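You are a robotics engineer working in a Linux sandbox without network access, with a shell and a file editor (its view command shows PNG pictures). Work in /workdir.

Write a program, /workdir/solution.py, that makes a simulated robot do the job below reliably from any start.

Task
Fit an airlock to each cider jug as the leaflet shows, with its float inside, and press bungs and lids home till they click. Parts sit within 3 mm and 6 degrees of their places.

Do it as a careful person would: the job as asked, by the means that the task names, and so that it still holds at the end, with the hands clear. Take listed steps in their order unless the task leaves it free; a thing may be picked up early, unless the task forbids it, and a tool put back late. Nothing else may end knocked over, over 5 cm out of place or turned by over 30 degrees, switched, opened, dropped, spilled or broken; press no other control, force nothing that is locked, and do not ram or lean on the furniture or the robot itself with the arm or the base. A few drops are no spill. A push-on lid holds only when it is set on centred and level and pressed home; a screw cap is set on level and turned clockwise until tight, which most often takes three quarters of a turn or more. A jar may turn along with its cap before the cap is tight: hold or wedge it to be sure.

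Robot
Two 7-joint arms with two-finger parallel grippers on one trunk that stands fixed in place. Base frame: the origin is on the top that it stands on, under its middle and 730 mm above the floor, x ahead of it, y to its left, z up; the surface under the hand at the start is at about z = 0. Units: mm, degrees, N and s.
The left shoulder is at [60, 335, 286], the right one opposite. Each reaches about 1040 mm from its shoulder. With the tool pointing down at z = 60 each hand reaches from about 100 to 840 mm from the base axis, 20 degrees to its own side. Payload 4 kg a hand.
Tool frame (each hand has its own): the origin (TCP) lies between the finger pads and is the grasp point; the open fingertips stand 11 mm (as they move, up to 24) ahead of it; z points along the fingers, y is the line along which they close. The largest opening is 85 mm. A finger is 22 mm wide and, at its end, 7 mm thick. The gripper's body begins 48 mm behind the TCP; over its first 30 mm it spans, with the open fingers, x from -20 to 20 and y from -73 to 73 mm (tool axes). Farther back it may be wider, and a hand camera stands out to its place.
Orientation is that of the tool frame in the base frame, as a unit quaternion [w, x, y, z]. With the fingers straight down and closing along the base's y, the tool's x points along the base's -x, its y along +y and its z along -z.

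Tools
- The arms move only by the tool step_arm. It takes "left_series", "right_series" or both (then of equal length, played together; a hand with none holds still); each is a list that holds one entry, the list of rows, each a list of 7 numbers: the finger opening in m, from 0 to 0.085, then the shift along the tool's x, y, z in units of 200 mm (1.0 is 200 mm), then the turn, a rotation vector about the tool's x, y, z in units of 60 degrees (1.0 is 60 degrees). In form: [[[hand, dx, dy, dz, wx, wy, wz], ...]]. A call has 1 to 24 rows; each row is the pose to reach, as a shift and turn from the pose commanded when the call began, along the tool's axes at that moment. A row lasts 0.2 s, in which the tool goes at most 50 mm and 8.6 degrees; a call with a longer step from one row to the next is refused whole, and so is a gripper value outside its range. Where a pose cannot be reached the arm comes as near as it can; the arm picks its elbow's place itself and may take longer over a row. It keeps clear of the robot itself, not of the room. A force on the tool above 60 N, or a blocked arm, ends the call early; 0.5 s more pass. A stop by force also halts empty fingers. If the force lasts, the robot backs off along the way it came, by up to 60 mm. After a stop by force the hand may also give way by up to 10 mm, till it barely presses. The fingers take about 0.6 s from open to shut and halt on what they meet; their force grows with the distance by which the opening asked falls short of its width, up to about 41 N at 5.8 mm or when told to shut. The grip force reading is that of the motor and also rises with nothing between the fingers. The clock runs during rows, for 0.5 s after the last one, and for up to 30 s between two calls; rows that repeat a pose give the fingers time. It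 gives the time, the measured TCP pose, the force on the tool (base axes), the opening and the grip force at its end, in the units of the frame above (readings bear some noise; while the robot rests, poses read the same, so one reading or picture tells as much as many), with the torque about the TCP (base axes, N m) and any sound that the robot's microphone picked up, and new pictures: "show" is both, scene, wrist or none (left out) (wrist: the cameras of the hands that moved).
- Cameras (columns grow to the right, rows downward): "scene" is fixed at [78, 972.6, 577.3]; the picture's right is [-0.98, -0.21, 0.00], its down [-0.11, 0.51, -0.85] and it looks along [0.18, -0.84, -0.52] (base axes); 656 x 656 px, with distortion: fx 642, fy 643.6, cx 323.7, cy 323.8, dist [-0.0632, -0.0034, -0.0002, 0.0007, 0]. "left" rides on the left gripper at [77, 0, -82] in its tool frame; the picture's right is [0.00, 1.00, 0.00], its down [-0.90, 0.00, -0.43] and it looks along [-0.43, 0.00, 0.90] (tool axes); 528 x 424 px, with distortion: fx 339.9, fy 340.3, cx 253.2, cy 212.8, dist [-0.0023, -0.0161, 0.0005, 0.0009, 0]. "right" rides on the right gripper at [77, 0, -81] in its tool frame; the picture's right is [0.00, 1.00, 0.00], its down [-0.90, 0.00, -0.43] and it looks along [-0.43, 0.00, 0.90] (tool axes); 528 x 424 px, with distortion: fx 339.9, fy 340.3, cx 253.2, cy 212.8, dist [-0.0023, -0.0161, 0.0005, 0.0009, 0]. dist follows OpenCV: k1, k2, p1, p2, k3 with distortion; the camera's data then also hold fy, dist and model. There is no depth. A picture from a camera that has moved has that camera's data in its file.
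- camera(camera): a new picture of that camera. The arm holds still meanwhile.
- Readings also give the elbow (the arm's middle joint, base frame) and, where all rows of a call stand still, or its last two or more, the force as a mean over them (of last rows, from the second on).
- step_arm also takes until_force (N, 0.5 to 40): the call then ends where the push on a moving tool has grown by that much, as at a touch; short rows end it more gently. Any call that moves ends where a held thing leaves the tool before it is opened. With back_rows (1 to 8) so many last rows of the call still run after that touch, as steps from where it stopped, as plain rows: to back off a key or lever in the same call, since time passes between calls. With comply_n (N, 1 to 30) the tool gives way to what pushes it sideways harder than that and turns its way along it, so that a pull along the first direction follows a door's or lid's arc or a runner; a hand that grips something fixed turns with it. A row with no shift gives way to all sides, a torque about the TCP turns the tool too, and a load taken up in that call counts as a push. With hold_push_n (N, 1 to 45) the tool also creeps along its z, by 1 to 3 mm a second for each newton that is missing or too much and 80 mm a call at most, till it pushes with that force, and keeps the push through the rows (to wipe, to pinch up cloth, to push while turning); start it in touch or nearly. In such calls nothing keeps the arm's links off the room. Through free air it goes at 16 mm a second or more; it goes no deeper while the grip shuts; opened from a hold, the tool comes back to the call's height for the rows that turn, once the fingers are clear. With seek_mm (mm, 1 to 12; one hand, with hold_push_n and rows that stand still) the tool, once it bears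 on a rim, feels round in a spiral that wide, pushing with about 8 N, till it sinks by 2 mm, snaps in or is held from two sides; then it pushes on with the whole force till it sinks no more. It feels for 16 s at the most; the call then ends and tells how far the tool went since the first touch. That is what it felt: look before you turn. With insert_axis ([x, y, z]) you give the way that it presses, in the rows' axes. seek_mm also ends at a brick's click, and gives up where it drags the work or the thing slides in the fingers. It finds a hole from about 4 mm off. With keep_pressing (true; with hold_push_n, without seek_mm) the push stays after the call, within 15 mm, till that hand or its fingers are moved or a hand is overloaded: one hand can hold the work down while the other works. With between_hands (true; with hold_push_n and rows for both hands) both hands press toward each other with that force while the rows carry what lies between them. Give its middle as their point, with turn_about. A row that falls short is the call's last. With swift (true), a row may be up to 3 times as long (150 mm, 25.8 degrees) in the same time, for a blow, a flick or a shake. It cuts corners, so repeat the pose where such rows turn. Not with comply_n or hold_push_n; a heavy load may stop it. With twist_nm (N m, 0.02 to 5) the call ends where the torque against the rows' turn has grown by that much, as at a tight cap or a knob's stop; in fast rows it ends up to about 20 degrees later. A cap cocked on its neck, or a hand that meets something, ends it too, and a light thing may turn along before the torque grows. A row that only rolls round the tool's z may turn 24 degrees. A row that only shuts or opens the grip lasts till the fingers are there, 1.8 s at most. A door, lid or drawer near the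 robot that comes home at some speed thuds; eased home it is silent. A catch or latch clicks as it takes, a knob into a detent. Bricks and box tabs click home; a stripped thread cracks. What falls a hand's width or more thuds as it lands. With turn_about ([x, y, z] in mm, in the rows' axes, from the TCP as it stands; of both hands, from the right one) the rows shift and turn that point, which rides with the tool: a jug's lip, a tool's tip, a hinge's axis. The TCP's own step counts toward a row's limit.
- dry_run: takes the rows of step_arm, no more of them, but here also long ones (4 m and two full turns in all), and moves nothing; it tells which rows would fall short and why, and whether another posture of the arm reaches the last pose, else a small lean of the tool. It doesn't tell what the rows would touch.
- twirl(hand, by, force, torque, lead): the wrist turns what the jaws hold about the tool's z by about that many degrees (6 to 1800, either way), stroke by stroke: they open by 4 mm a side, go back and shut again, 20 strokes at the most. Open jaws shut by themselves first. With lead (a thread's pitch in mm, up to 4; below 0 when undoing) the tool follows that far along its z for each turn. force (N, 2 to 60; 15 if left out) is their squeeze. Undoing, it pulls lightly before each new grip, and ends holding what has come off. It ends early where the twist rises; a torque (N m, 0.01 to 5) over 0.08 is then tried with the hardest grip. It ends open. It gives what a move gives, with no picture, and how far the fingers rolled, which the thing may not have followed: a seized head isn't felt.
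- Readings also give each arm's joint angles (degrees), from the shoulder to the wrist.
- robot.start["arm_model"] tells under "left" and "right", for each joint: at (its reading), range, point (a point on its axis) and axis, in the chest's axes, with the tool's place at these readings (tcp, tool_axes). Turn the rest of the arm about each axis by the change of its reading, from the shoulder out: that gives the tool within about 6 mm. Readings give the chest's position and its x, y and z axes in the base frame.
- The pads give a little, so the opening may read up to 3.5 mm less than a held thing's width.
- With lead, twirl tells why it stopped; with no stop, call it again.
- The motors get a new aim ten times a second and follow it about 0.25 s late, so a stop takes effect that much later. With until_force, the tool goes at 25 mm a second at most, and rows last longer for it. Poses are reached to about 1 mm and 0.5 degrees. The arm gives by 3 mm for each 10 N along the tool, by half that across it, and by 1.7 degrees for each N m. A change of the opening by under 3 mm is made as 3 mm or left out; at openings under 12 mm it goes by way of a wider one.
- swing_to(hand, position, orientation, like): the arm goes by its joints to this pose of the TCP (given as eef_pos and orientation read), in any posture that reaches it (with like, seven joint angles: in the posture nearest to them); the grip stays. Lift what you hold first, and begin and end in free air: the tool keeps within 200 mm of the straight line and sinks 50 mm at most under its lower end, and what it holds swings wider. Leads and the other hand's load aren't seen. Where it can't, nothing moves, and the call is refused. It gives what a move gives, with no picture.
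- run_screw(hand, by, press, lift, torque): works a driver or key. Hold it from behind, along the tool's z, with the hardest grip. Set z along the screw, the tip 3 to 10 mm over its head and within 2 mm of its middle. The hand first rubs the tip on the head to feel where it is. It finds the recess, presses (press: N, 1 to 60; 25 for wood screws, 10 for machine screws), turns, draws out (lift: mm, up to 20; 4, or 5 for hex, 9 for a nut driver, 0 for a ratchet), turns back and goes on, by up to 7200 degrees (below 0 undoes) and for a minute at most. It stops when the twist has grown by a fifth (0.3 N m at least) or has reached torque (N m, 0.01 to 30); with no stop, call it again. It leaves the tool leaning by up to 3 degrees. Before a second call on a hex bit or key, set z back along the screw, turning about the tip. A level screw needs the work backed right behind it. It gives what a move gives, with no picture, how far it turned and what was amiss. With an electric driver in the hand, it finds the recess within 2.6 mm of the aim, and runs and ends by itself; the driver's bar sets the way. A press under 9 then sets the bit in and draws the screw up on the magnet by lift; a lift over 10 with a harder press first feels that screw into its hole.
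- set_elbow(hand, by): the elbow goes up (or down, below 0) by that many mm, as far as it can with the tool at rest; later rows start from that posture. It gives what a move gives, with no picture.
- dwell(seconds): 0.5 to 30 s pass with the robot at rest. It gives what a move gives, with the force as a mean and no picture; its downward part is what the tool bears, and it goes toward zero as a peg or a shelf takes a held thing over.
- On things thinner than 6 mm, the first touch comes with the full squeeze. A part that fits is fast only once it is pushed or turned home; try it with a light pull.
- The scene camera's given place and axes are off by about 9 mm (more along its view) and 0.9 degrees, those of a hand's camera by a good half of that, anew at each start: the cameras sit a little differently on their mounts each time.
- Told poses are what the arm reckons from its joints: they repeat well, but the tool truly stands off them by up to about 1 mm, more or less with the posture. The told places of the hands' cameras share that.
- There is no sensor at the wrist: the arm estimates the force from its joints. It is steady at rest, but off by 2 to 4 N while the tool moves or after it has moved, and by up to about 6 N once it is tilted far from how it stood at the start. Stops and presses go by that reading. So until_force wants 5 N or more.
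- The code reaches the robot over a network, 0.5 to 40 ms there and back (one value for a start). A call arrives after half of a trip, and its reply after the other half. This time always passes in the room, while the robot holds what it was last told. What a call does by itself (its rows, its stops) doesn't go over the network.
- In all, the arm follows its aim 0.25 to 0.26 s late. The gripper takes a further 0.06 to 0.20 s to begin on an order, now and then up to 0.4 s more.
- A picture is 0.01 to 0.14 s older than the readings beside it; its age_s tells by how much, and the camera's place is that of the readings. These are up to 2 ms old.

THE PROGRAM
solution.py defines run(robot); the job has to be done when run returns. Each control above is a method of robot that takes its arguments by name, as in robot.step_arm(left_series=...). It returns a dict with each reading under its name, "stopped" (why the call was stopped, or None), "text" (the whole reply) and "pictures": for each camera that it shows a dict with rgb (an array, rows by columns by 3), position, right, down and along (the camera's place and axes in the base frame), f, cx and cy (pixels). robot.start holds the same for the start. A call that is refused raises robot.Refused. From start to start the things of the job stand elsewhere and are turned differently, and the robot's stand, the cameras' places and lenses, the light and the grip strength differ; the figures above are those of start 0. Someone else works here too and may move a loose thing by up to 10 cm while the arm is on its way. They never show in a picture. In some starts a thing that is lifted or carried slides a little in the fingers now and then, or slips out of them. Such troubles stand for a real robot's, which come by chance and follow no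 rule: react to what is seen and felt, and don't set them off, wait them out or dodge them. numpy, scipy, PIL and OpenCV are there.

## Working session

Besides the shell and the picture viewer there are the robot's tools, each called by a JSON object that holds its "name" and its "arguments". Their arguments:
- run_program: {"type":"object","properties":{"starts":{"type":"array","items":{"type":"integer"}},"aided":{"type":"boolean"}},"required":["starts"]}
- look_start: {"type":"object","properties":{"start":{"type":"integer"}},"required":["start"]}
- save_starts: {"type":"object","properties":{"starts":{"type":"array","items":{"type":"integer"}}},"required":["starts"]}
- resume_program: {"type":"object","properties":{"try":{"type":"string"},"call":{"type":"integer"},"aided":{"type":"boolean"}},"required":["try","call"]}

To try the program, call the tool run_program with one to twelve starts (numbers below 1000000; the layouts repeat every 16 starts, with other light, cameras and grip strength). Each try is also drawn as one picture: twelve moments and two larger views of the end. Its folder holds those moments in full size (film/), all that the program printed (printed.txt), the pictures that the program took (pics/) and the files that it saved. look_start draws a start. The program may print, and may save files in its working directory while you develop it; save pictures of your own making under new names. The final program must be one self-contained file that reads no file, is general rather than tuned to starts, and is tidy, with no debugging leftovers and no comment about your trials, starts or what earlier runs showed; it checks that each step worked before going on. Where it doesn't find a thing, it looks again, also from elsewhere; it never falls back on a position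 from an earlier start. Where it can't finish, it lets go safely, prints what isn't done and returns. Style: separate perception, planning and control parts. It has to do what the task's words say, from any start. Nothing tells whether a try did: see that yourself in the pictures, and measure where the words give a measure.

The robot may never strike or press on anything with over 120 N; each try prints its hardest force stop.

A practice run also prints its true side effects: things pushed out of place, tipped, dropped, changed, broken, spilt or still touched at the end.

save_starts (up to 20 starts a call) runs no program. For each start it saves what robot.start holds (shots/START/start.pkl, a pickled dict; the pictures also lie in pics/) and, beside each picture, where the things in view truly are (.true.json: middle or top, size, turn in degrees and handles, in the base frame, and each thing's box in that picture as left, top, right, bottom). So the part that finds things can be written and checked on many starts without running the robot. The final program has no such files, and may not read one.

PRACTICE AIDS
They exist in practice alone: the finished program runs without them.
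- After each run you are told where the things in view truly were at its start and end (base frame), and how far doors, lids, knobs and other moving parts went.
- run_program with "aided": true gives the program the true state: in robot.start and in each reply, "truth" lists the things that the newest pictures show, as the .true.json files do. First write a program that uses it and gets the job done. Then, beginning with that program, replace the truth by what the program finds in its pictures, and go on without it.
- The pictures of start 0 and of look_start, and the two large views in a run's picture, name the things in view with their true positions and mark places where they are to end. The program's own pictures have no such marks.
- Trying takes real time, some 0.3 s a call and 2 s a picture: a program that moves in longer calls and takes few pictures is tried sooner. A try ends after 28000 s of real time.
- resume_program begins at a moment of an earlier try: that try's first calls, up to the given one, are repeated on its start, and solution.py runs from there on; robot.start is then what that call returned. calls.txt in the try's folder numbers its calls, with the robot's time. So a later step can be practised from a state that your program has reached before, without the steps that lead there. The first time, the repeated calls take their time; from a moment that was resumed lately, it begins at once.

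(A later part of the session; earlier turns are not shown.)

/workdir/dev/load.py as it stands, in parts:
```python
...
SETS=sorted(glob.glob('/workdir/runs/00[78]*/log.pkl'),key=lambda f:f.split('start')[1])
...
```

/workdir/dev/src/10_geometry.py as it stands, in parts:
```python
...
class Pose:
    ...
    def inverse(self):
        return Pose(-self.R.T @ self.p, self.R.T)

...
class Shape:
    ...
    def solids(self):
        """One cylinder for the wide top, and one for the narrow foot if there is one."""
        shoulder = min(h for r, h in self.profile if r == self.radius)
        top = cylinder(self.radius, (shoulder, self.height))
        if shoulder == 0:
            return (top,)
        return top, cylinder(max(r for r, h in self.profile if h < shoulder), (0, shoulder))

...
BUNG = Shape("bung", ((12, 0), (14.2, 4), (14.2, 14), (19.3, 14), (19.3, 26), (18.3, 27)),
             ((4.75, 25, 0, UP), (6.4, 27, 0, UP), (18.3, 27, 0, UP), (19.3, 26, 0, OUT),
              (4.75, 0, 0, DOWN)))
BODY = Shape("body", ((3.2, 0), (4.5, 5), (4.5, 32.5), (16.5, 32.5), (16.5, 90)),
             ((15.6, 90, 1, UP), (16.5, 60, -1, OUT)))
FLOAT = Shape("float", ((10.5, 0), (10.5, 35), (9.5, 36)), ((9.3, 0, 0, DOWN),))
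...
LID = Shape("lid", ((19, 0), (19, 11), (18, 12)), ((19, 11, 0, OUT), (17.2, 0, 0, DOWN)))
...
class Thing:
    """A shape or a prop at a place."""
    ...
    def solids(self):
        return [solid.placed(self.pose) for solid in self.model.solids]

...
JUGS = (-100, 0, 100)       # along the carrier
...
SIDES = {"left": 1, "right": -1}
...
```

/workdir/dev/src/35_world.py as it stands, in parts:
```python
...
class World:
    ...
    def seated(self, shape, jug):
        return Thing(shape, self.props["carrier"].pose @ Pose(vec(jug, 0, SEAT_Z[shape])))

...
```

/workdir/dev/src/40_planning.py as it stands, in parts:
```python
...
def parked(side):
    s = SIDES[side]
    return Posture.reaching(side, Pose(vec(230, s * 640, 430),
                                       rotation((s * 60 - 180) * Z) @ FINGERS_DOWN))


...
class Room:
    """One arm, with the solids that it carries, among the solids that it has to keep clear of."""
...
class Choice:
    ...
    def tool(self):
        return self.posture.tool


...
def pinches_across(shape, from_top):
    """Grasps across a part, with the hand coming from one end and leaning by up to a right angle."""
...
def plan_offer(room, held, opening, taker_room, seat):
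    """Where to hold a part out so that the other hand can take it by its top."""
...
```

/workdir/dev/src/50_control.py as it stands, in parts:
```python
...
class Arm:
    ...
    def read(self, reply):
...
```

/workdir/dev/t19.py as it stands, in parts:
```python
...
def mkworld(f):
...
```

```bash
cd /workdir && cat > dev/t32.py <<'EOF'
__name__='x'
exec(open('/workdir/dev/t19.py').read())
w=mkworld(SETS[11]); now={s:parked(s) for s in SIDES}
for j in JUGS: w.fitted+=[(BUNG,j),(BODY,j)]
w.loose=[]
for sh in (FLOAT,LID,BUNG):
 for g in pinches_across(sh,False):
  if round(g.lean) not in (98,-98,120,180,-180,150,-135,-120): continue
  held=Thing(sh,g.tool.inverse()); rm=Room(now['left'],w.solids()+parked('right').solids(85),held.solids); t0=time.time()
  off=plan_offer(rm,held,g.width,Room(now['right'],w.solids()),w.seated(sh,-100))
  print(sh.name,round(g.lean),g.tool.p,off and (round(off.cost,2),off.posture.joints.round()),round(time.time()-t0,1),flush=True)
EOF
export OMP_NUM_THREADS=1 OPENBLAS_NUM_THREADS=1; python dev/t32.py
```

```text
float 180 [  0.     0.   -11.37] (0.11, array([-19.,  25.,   0., 124., -74., 100.,  60.])) 0.1
float 180 [ 0.    0.   -5.37] (0.11, array([-18.,  24.,   0., 124., -74.,  99.,  60.])) 0.2
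float 150 [  8.69   0.   -13.61] (0.11, array([  6.,  29.,   0.,  95., -66.,  98.,  64.])) 0.0
float -135 [-12.29   0.   -12.01] (0.06, array([ -9.,   3.,   0., 107., -52.,  83., -31.])) 0.2
float 150 [ 8.69  0.   -7.61] (0.1, array([  7.,  29.,   0.,  95., -67.,  98.,  64.])) 0.1
float 150 [ 10.69   0.   -13.61] (0.11, array([  6.,  29.,   0.,  94., -66.,  99.,  64.])) 0.0
float 150 [10.69  0.   -7.61] (0.1, array([  7.,  29.,   0.,  94., -67.,  98.,  64.])) 0.1
float -120 [-15.05   0.    -8.71] (0.1, array([-14.,  18.,   0., 108., -61.,  98., -35.])) 0.1
float 120 [15.05  0.   -8.71] (0.1, array([  8.,   1.,   0.,  93., -30.,  82.,  85.])) 1.0
float -135 [-12.29   0.    -6.01] (0.06, array([ -8.,   2.,   0., 107., -52.,  83., -31.])) 0.2
float -135 [-15.11   0.    -6.01] (0.06, array([ -8.,   2.,   0., 107., -52.,  83., -32.])) 0.2
float -120 [-15.05   0.    -2.71] (0.1, array([-14.,  17.,   0., 108., -61.,  98., -36.])) 0.1
float 120 [15.05  0.   -2.71] (0.1, array([  9.,   1.,   0.,  93., -30.,  82.,  84.])) 1.6
float -135 [-15.11   0.   -12.01] (0.06, array([ -9.,   3.,   0., 107., -52.,  84., -31.])) 0.2
float -98 [-17.21   0.    -1.29] (0.07, array([ -7.,   5.,   0., 103., -49.,  86., -53.])) 0.2
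float 98 [17.21  0.   -1.29] (0.14, array([27.,  9.,  0., 77., -8., 94., 88.])) 0.6
float -120 [-18.51   0.    -2.71] (0.11, array([-14.,  17.,   0., 108., -61.,  98., -36.])) 0.1
float 120 [18.51  0.   -2.71] (0.1, array([  9.,   1.,   0.,  92., -30.,  82.,  84.])) 1.7
float -120 [-18.51   0.    -8.71] (0.11, array([-15.,  18.,   0., 107., -61.,  98., -35.])) 0.1
float 120 [18.51  0.   -8.71] (0.1, array([  8.,   1.,   0.,  92., -30.,  83.,  85.])) 1.0
float -98 [-21.17   0.    -1.29] (0.07, array([ -7.,   5.,   0., 102., -49.,  87., -53.])) 0.2
float 98 [21.17  0.   -1.29] (0.15, array([27.,  9.,  0., 76., -8., 95., 88.])) 0.6
float -98 [-17.21   0.     4.71] (0.07, array([ -6.,   5.,   0., 102., -50.,  86., -54.])) 0.4
float 98 [17.21  0.    4.71] (0.13, array([28.,  9.,  0., 77., -8., 94., 87.])) 0.8
float -98 [-21.17   0.     4.71] (0.07, array([ -7.,   5.,   0., 102., -49.,  87., -54.])) 0.4
float 98 [21.17  0.    4.71] (0.15, array([28.,  9.,  0., 76., -8., 94., 87.])) 0.8
lid 180 [  0.     0.   -12.38] (0.11, array([-19.,  25.,   0., 124., -73., 100.,  60.])) 0.1
lid 150 [  7.94   0.   -14.82] (0.11, array([  6.,  29.,   0.,  95., -66.,  98.,  65.])) 0.0
lid -120 [-13.76   0.   -10.47] (0.1, array([-14.,  18.,   0., 108., -61.,  98., -35.])) 0.1
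lid 120 [ 13.76   0.   -10.47] (0.1, array([  8.,   1.,   0.,  93., -30.,  82.,  85.])) 0.9
lid -135 [-11.23   0.   -13.46] (0.06, array([ -9.,   3.,   0., 107., -52.,  84., -31.])) 0.2
lid 150 [  9.94   0.   -14.82] (0.11, array([  6.,  29.,   0.,  95., -66.,  99.,  64.])) 0.0
lid -98 [-15.73   0.    -3.58] (0.07, array([ -7.,   5.,   0., 103., -49.,  86., -53.])) 0.2
lid 98 [15.73  0.   -3.58] (0.11, array([27.,  6.,  0., 81., -7., 90., 63.])) 1.4
lid -98 [-19.69   0.    -3.58] (0.07, array([ -7.,   5.,   0., 102., -49.,  87., -53.])) 0.2
lid 98 [19.69  0.   -3.58] (0.11, array([27.,  6.,  0., 80., -7., 90., 63.])) 1.4
bung 180 [  0.     0.   -11.89] None 43.9
bung -120 [-14.63   0.    -9.47] None 22.5
bung 120 [14.63  0.   -9.47] None 18.7
bung -98 [-16.72   0.    -2.22] None 34.2
bung 98 [16.72  0.   -2.22] None 40.4
bung -98 [-20.68   0.    -2.22] None 40.5
bung 98 [20.68  0.   -2.22] None 41.9
```

```bash
cd /workdir && ls dev dev/src && wc -l dev/src/* && cat dev/src/00_head.py dev/src/10_geometry.py
```

```text
dev:
build.py
cal3.pkl
cal3b.pkl
geo.py
load.py
m0.png
m1.png
m2.png
m3.png
montage.py
o1.txt
o2.txt
runlog.py
src
sub.py
t1.py
t10.py
t11.py
t12.py
t13.py
t14.py
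t15.py
t16.py
t17.py
t18.py
t19.py
t2.py
t20.py
t21.py
t22.py
t23.py
t24.py
t25.py
t26.py
t27.py
t28.py
t29.py
t3.py
t30.py
t31.py
t32.py
t4.py
t5.py
t6.py
t7.py
t8.py
t9.py
vlog.py
vs.py
vs2.py
vs3.py
x

dev/src:
00_head.py
10_geometry.py
20_vision.py
30_scene.py
35_world.py
40_planning.py
50_control.py
60_task.py
90_dev.py
    17 dev/src/00_head.py
   390 dev/src/10_geometry.py
   316 dev/src/20_vision.py
   198 dev/src/30_scene.py
   126 dev/src/35_world.py
   597 dev/src/40_planning.py
   391 dev/src/50_control.py
   106 dev/src/60_task.py
    91 dev/src/90_dev.py
  2232 total
"""Fit an airlock to each of three cider jugs: bungs, then bodies, then floats, then lids.

The file has five parts: geometry, perception, planning, control and the task itself.
Lengths are in mm, angles in degrees and forces in N, in the robot's base frame.
"""
from contextlib import suppress
from copy import copy
from dataclasses import dataclass, field, replace
from functools import cache
from itertools import permutations, product

import cv2
import numpy as np
from scipy.ndimage import maximum_filter
from scipy.optimize import least_squares
from scipy.spatial.transform import Rotation

# ======================================================================================
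# Geometry: poses, solids and the shapes of the things and of the hand
# ======================================================================================

X, Y, Z = np.eye(3)
ZERO = np.zeros(3)


def vec(*values):
    return np.array(values, float)


def length(v):
    return np.sqrt(np.einsum("...i,...i", v, v))


def unit(v):
    return v / np.maximum(length(v), 1e-9)[..., None]


def angle_between(a, b):
    return float(np.degrees(np.arccos(np.clip(unit(a) @ unit(b), -1, 1))))


def rotation(rotvec):
    return Rotation.from_rotvec(rotvec, degrees=True).as_matrix()


def rotvec_of(matrix):
    return Rotation.from_matrix(matrix).as_rotvec(degrees=True)


def heading(degrees):
    """The level unit vector at this angle from the base's x."""
    return vec(np.cos(np.radians(degrees)), np.sin(np.radians(degrees)), 0)


def leaning(tilt, yaw):
    return np.cos(np.radians(tilt)) * Z + np.sin(np.radians(tilt)) * heading(yaw)


def axes_along(z, x_hint=None):
    """Axes (as columns) with this z, and x as near to the hint as it can be."""
    z = unit(z)
    if x_hint is None:
        x_hint = X if abs(z[0]) < 0.9 else Y
    x = unit(x_hint - z * (x_hint @ z))
    return np.stack([x, np.cross(z, x), z], axis=1)


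def turn_onto(a, b):
    """The least rotation that takes direction a to direction b."""
    return rotation(unit(np.cross(a, b)) * angle_between(a, b))


@dataclass(frozen=True, eq=False)
class Pose:
    p: np.ndarray
    R: np.ndarray = field(default_factory=lambda: np.eye(3))

    def __matmul__(self, other):
        return Pose(self.p + self.R @ other.p, self.R @ other.R)

    @property
    def z(self):
        return self.R[:, 2]

    def inverse(self):
        return Pose(-self.R.T @ self.p, self.R.T)

    def outer(self, points):
        """Points given in this frame, in the frame around it."""
        return points @ self.R.T + self.p

    def inner(self, points):
        """Points given in the frame around this one, in this frame."""
        return (points - self.p) @ self.R

    def shifted(self, shift):
        return Pose(self.p + shift, self.R)

    def turned(self, matrix, about):
        return Pose(about + matrix @ (self.p - about), matrix @ self.R)


def solid_distance(local, half, rounded):
    """How far points are from a box or a cylinder about the origin; below 0 inside it."""
    x, y, z = (np.abs(local[..., i]) - half[..., i] for i in range(3))
    x = np.where(rounded, length(local[..., :2]) - half[..., 0], x)
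    y = np.where(rounded, -np.inf, y)
    outside = np.sqrt(sum(np.maximum(gap, 0) ** 2 for gap in (x, y, z)))
    return outside + np.minimum(np.maximum(np.maximum(x, y), z), 0)


@dataclass(frozen=True, eq=False)
class Solid:
    """A box with these half sizes, or with round=True the cylinder about z within it."""
    pose: Pose
    half: np.ndarray
    round: bool = False

    def distance(self, points):
        return solid_distance(self.pose.inner(points), self.half, self.round)

    def entry(self, eye, rays):
        """How far each ray from the eye goes till it meets the solid (inf if it misses)."""
        normals, half = np.eye(3), self.half
        if self.round:
            normals = np.array([heading(a) for a in (0, 45, 90, 135)] + [Z])
            half = half[[0, 0, 0, 0, 2]]
        start = normals @ self.pose.inner(eye)
        slope = rays @ self.pose.R @ normals.T + 1e-12
        a, b = (-half - start) / slope, (half - start) / slope
        near, far = np.minimum(a, b).max(axis=-1), np.maximum(a, b).min(axis=-1)
        return np.where((near < far) & (far > 0), near, np.inf)

    def grown(self, margin):
        return replace(self, half=self.half + margin)

    def placed(self, pose):
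        return replace(self, pose=pose @ self.pose)

    def skin(self, spacing):
        """Points all over the surface, about this far apart."""
        steps = [np.linspace(-1, 1, int(np.ceil(2 * h / spacing)) + 1) for h in self.half]
        grid = np.stack(np.meshgrid(*steps), axis=-1).reshape(-1, 3)
        grid = grid[np.abs(grid).max(axis=1) == 1]
        if self.round:
            grid[:, :2] = unit(grid[:, :2]) * np.abs(grid[:, :2]).max(axis=1, keepdims=True)
        return self.pose.outer(grid * self.half)


def box(x, y, z):
    """The box that spans these three ranges."""
    spans = np.array([x, y, z], float)
    return Solid(Pose(spans.mean(axis=1)), np.ptp(spans, axis=1) / 2)


def cylinder(radius, z, x=0, y=0):
    return replace(box((x - radius, x + radius), (y - radius, y + radius), z), round=True)


def solids_of(things):
    return [solid for thing in things for solid in thing.solids]


def clearance(points, solids):
    """How far each point is from the nearest solid; below 0 inside one."""
    gaps = np.full(np.shape(points)[:-1], np.inf)
    for solid in solids:
        gaps = np.minimum(gaps, solid.distance(points))
    return gaps


def floor_height(place, solids):
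    """The height of what a thing let down over this place would land on."""
    above = vec(*place[:2], 1000)
    return max([0.0] + [1000 - float(solid.entry(above, -Z)) for solid in solids])


@dataclass(frozen=True, eq=False)
class Curves:
    """Points on the curves that a thing shows in a picture, with their directions.

    look is 0 where the curve parts two shades, 1 for a bright line and -1 for a dark one.
    """
    points: np.ndarray
    tangents: np.ndarray
    look: np.ndarray

    def __getitem__(self, index):
        return Curves(self.points[index], self.tangents[index], self.look[index])

    def seen_from(self, eye):
        return self


def joined(*curves):
    return Curves(*(np.concatenate([getattr(c, name) for c in curves])
                    for name in ("points", "tangents", "look")))


def line(a, b, spacing=2.5, look=0):
    a, b = vec(*a), vec(*b)
    n = max(1, round(length(b - a) / spacing))
    points = a + np.outer((np.arange(n) + 0.5) / n, b - a)
    return Curves(points, np.tile(unit(b - a), (n, 1)), np.full(n, look))


def ring(radius, z, x=0, y=0, spacing=2.5, look=0):
    a = np.linspace(0, 2 * np.pi, round(2 * np.pi * radius / spacing), endpoint=False)
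    out = np.stack([np.cos(a), np.sin(a), 0 * a], axis=1)
    return Curves(vec(x, y, z) + radius * out, np.cross(Z, out), np.full(len(a), look))


def rectangle(x, y, z, spacing=6):
    corners = [(x[0], y[0], z), (x[1], y[0], z), (x[1], y[1], z), (x[0], y[1], z)]
    return joined(*(line(corners[i - 1], corners[i], spacing) for i in range(4)))


@dataclass(frozen=True, eq=False)
class Shape:
    """A turned part. Its frame has the origin at its foot and z towards its top."""
    name: str
    profile: tuple      # corners of the outline, (radius, height), from the foot up
    marks: tuple = ()   # further rings: (radius, height, look, outward and upward facing)

    @property
    def height(self):
        return self.profile[-1][1]

    @property
    def radius(self):
        return max(r for r, _ in self.profile)

    @property
    def middle(self):
        return vec(0, 0, self.height / 2)

    @property
    def solids(self):
        """One cylinder for the wide top, and one for the narrow foot if there is one."""
        shoulder = min(h for r, h in self.profile if r == self.radius)
        top = cylinder(self.radius, (shoulder, self.height))
        if shoulder == 0:
            return (top,)
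        return top, cylinder(max(r for r, h in self.profile if h < shoulder), (0, shoulder))

    def resting(self, place, axis):
        """The pose with this axis, its middle over the place and its lowest point level with it."""
        pose = Pose(-axis * self.height / 2, axes_along(axis))
        return pose.shifted(place - self.lowest(pose) * Z)

    def lowest(self, pose):
        return pose.p[2] + min(h * pose.z[2] - r * length(pose.z[:2]) for r, h in self.profile)

    def seen_from(self, eye):
        """The outline, creases and marks that an eye at this place sees."""
        corners = np.array([(0, 0), *self.profile, (0, self.height)], float)
        sides = np.diff(corners, axis=0)
        normals = unit(sides[:, ::-1] * vec(1, -1))

        def facing(points, normal, least=0.05):
            outward = normal[0] * unit(points * vec(1, 1, 0)) + normal[1] * Z
            return np.sum(outward * unit(eye - points), axis=1) > least

        curves = []
        for (r, h), below, above in zip(corners[1:], normals, normals[1:]):
            if below[0] * above[1] > below[1] * above[0]:
                edge = ring(r, h)
                a, b = facing(edge.points, below), facing(edge.points, above)
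                curves.append(edge[(a != b) | (a & (below @ above < 0.3))])
        for (r0, h0), (r1, h1), (out, up) in zip(corners, corners[1:], normals):
            grazing = (r0 + up / max(out, 1e-6) * (h0 - eye[2])) / max(length(eye[:2]), 1e-6)
            if abs(grazing) < 0.95:
                for a in np.arctan2(eye[1], eye[0]) + vec(1, -1) * np.arccos(grazing):
                    way = heading(np.degrees(a))
                    curves.append(line(r0 * way + h0 * Z, r1 * way + h1 * Z))
        curves = joined(*curves)
        sight = curves.points[:, None] + (unit(eye - curves.points)[:, None]
                                          * vec(2, 4, 7, 11, 16, 23, 32, 45)[:, None])
        outline = np.interp(sight[..., 2], corners[1:-1, 1], corners[1:-1, 0], left=0, right=0)
        curves = [curves[~np.any(length(sight[..., :2]) < outline - 0.7, axis=1)]]
        for r, h, look, normal in self.marks:
            mark = ring(r, h, look=look)
            curves.append(mark[facing(mark.points, normal, 0.25)])
        return joined(*curves)


UP, DOWN, OUT = (0, 1), (0, -1), (1, 0)
BUNG = Shape("bung", ((12, 0), (14.2, 4), (14.2, 14), (19.3, 14), (19.3, 26), (18.3, 27)),
             ((4.75, 25, 0, UP), (6.4, 27, 0, UP), (18.3, 27, 0, UP), (19.3, 26, 0, OUT),
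              (4.75, 0, 0, DOWN)))
BODY = Shape("body", ((3.2, 0), (4.5, 5), (4.5, 32.5), (16.5, 32.5), (16.5, 90)),
             ((15.6, 90, 1, UP), (16.5, 60, -1, OUT)))
FLOAT = Shape("float", ((10.5, 0), (10.5, 35), (9.5, 36)), ((9.3, 0, 0, DOWN),))
TUBE = joined(ring(4.5, 74.5, spacing=1), ring(2.7, 74.5, spacing=1))     # in the body's cup
LID = Shape("lid", ((19, 0), (19, 11), (18, 12)), ((19, 11, 0, OUT), (17.2, 0, 0, DOWN)))
RESTING_TILTS = {BUNG: (0, 63, 180), BODY: (90, 180), FLOAT: (0, 90, 180), LID: (0, 180)}


@dataclass(frozen=True, eq=False)
class Squeezed:
    """A shape as it looks when it is scaled along its axes, like rubber in a grip."""
    shape: Shape
    scale: np.ndarray

    def seen_from(self, eye):
        curves = self.shape.seen_from(eye / self.scale)
        return Curves(curves.points * self.scale, unit(curves.tangents * self.scale), curves.look)


@dataclass(frozen=True, eq=False)
class Prop:
    """A thing that stands on the table: the curves that it shows and the room it takes."""
    name: str
    curves: Curves
    solids: tuple

    def seen_from(self, eye):
        return self.curves


@dataclass(eq=False)
class Thing:
    """A shape or a prop at a place."""
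    model: object
    pose: Pose
    score: float = 0.0          # how well the pictures bear it out
    inspected: bool = False     # whether it was seen from close by and from several sides

    @property
    def solids(self):
        return [solid.placed(self.pose) for solid in self.model.solids]

    @property
    def middle(self):
        return self.pose.outer(self.model.middle)


JUGS = (-100, 0, 100)       # along the carrier
PLANK_Z, NECK_Z = 124.5, 152.0
BOARD_Z, RACK_Z, RACKED_BODY_Z, BENCH_Z = 9.0, 45.0, 13.0, 110.0
LEAFLET_SLOPE = 60.0

CARRIER = Prop("carrier", joined(rectangle((-162, 162), (-30, 30), PLANK_Z),
                                 *(ring(24.25, PLANK_Z, x, spacing=4) for x in JUGS)),
               (box((-162, 162), (-52, 52), (0, 47)), box((-162, 162), (-30, 30), (0, PLANK_Z)),
                *(box((x - 6, x + 6), (-52, 52), (0, 118)) for x in (-156, 156)),
                *(cylinder(47, (0, 112), x) for x in JUGS),
                *(cylinder(21, (0, NECK_Z), x) for x in JUGS)))
BOARD = Prop("board", rectangle((-85, 85), (-105, 105), BOARD_Z),
             (box((-85, 85), (-105, 105), (0, BOARD_Z)),))
RACK = Prop("rack", joined(rectangle((-75, 75), (-3, 88), RACK_Z), BOARD.curves,
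                           *(ring(5.5, RACK_Z, *hole) for hole in ((-50, 65), (0, 20), (50, 65)))),
            (*BOARD.solids, box((-75, 75), (-3, 88), (0, RACK_Z))))
BENCH = Prop("bench", joined(line((0, 0, BENCH_Z), (200, 0, BENCH_Z), 5),
                             line((0, 0, BENCH_Z), (0, 250, BENCH_Z), 5)),
             (box((0, 800), (0, 800), (0, BENCH_Z)), box((30, 800), (150, 800), (0, 240))))
LEAFLET = Prop("leaflet", rectangle((-210, 210), (4, 304), 0),
               (box((-210, 210), (0, 306), (-170, 0)),))

# The robot's own stand, and the table with what lines its far edge.

SIDES = {"left": 1, "right": -1}
OTHER = {"left": "right", "right": "left"}


def shoulder(side):
    return vec(60, 330 * SIDES[side], 285.8)


TABLE = box((-500, 1500), (-1500, 1500), (-100, 0))
FIXTURES = (box((790, 1500), (-1500, 1500), (0, 450)),
            box((-90, 60), (-45, 45), (0, 170)),
            box((-400, 10), (-35, 35), (0, 900)),
            *(cylinder(50, (0, 330), *shoulder(side)[:2]) for side in SIDES))

# The hand, in its tool frame.

PAD_HALF_WIDTH = 11.0
WIDE_OPEN = 85.0
CAMERA_MOUNT = Pose(vec(76.85, 0, -81.4), rotation(-25.48 * Y) @ rotation(90 * Z))


def fingertip(opening):
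    """How far the fingertips stand ahead of the TCP: the fingers swing on an arc."""
    return np.sqrt(57.15 ** 2 - (opening / 2 - 4.9) ** 2) - 32.5


def finger_solids(opening):
    h, tip = opening / 2, fingertip(opening)
    solids = []
    for s in (1, -1):
        solids += [box((-11, 11), (s * h, s * (h + 7.5)), (tip - 38, tip)),
                   box((-9, 9), (s * (h + 7), s * (h + 13)), (tip - 40, tip - 6)),
                   box((-19.5, 19.5), (s * (h + 1), s * (h + 32)), (tip - 62, tip - 39))]
    return solids


def hand_solids(opening):
    span = max(opening / 2 + 32, 70)
    return finger_solids(opening) + [
        box((-20, 20), (-span, span), (-100, -48)),
        cylinder(41, (-200, -100)),
        box((35, 104), (-23, 23), (-128, -82)),
        box((35, 87), (-46, 46), (-180, -133)),
        box((-58, -33), (-19, 19), (-126, -86))]
```

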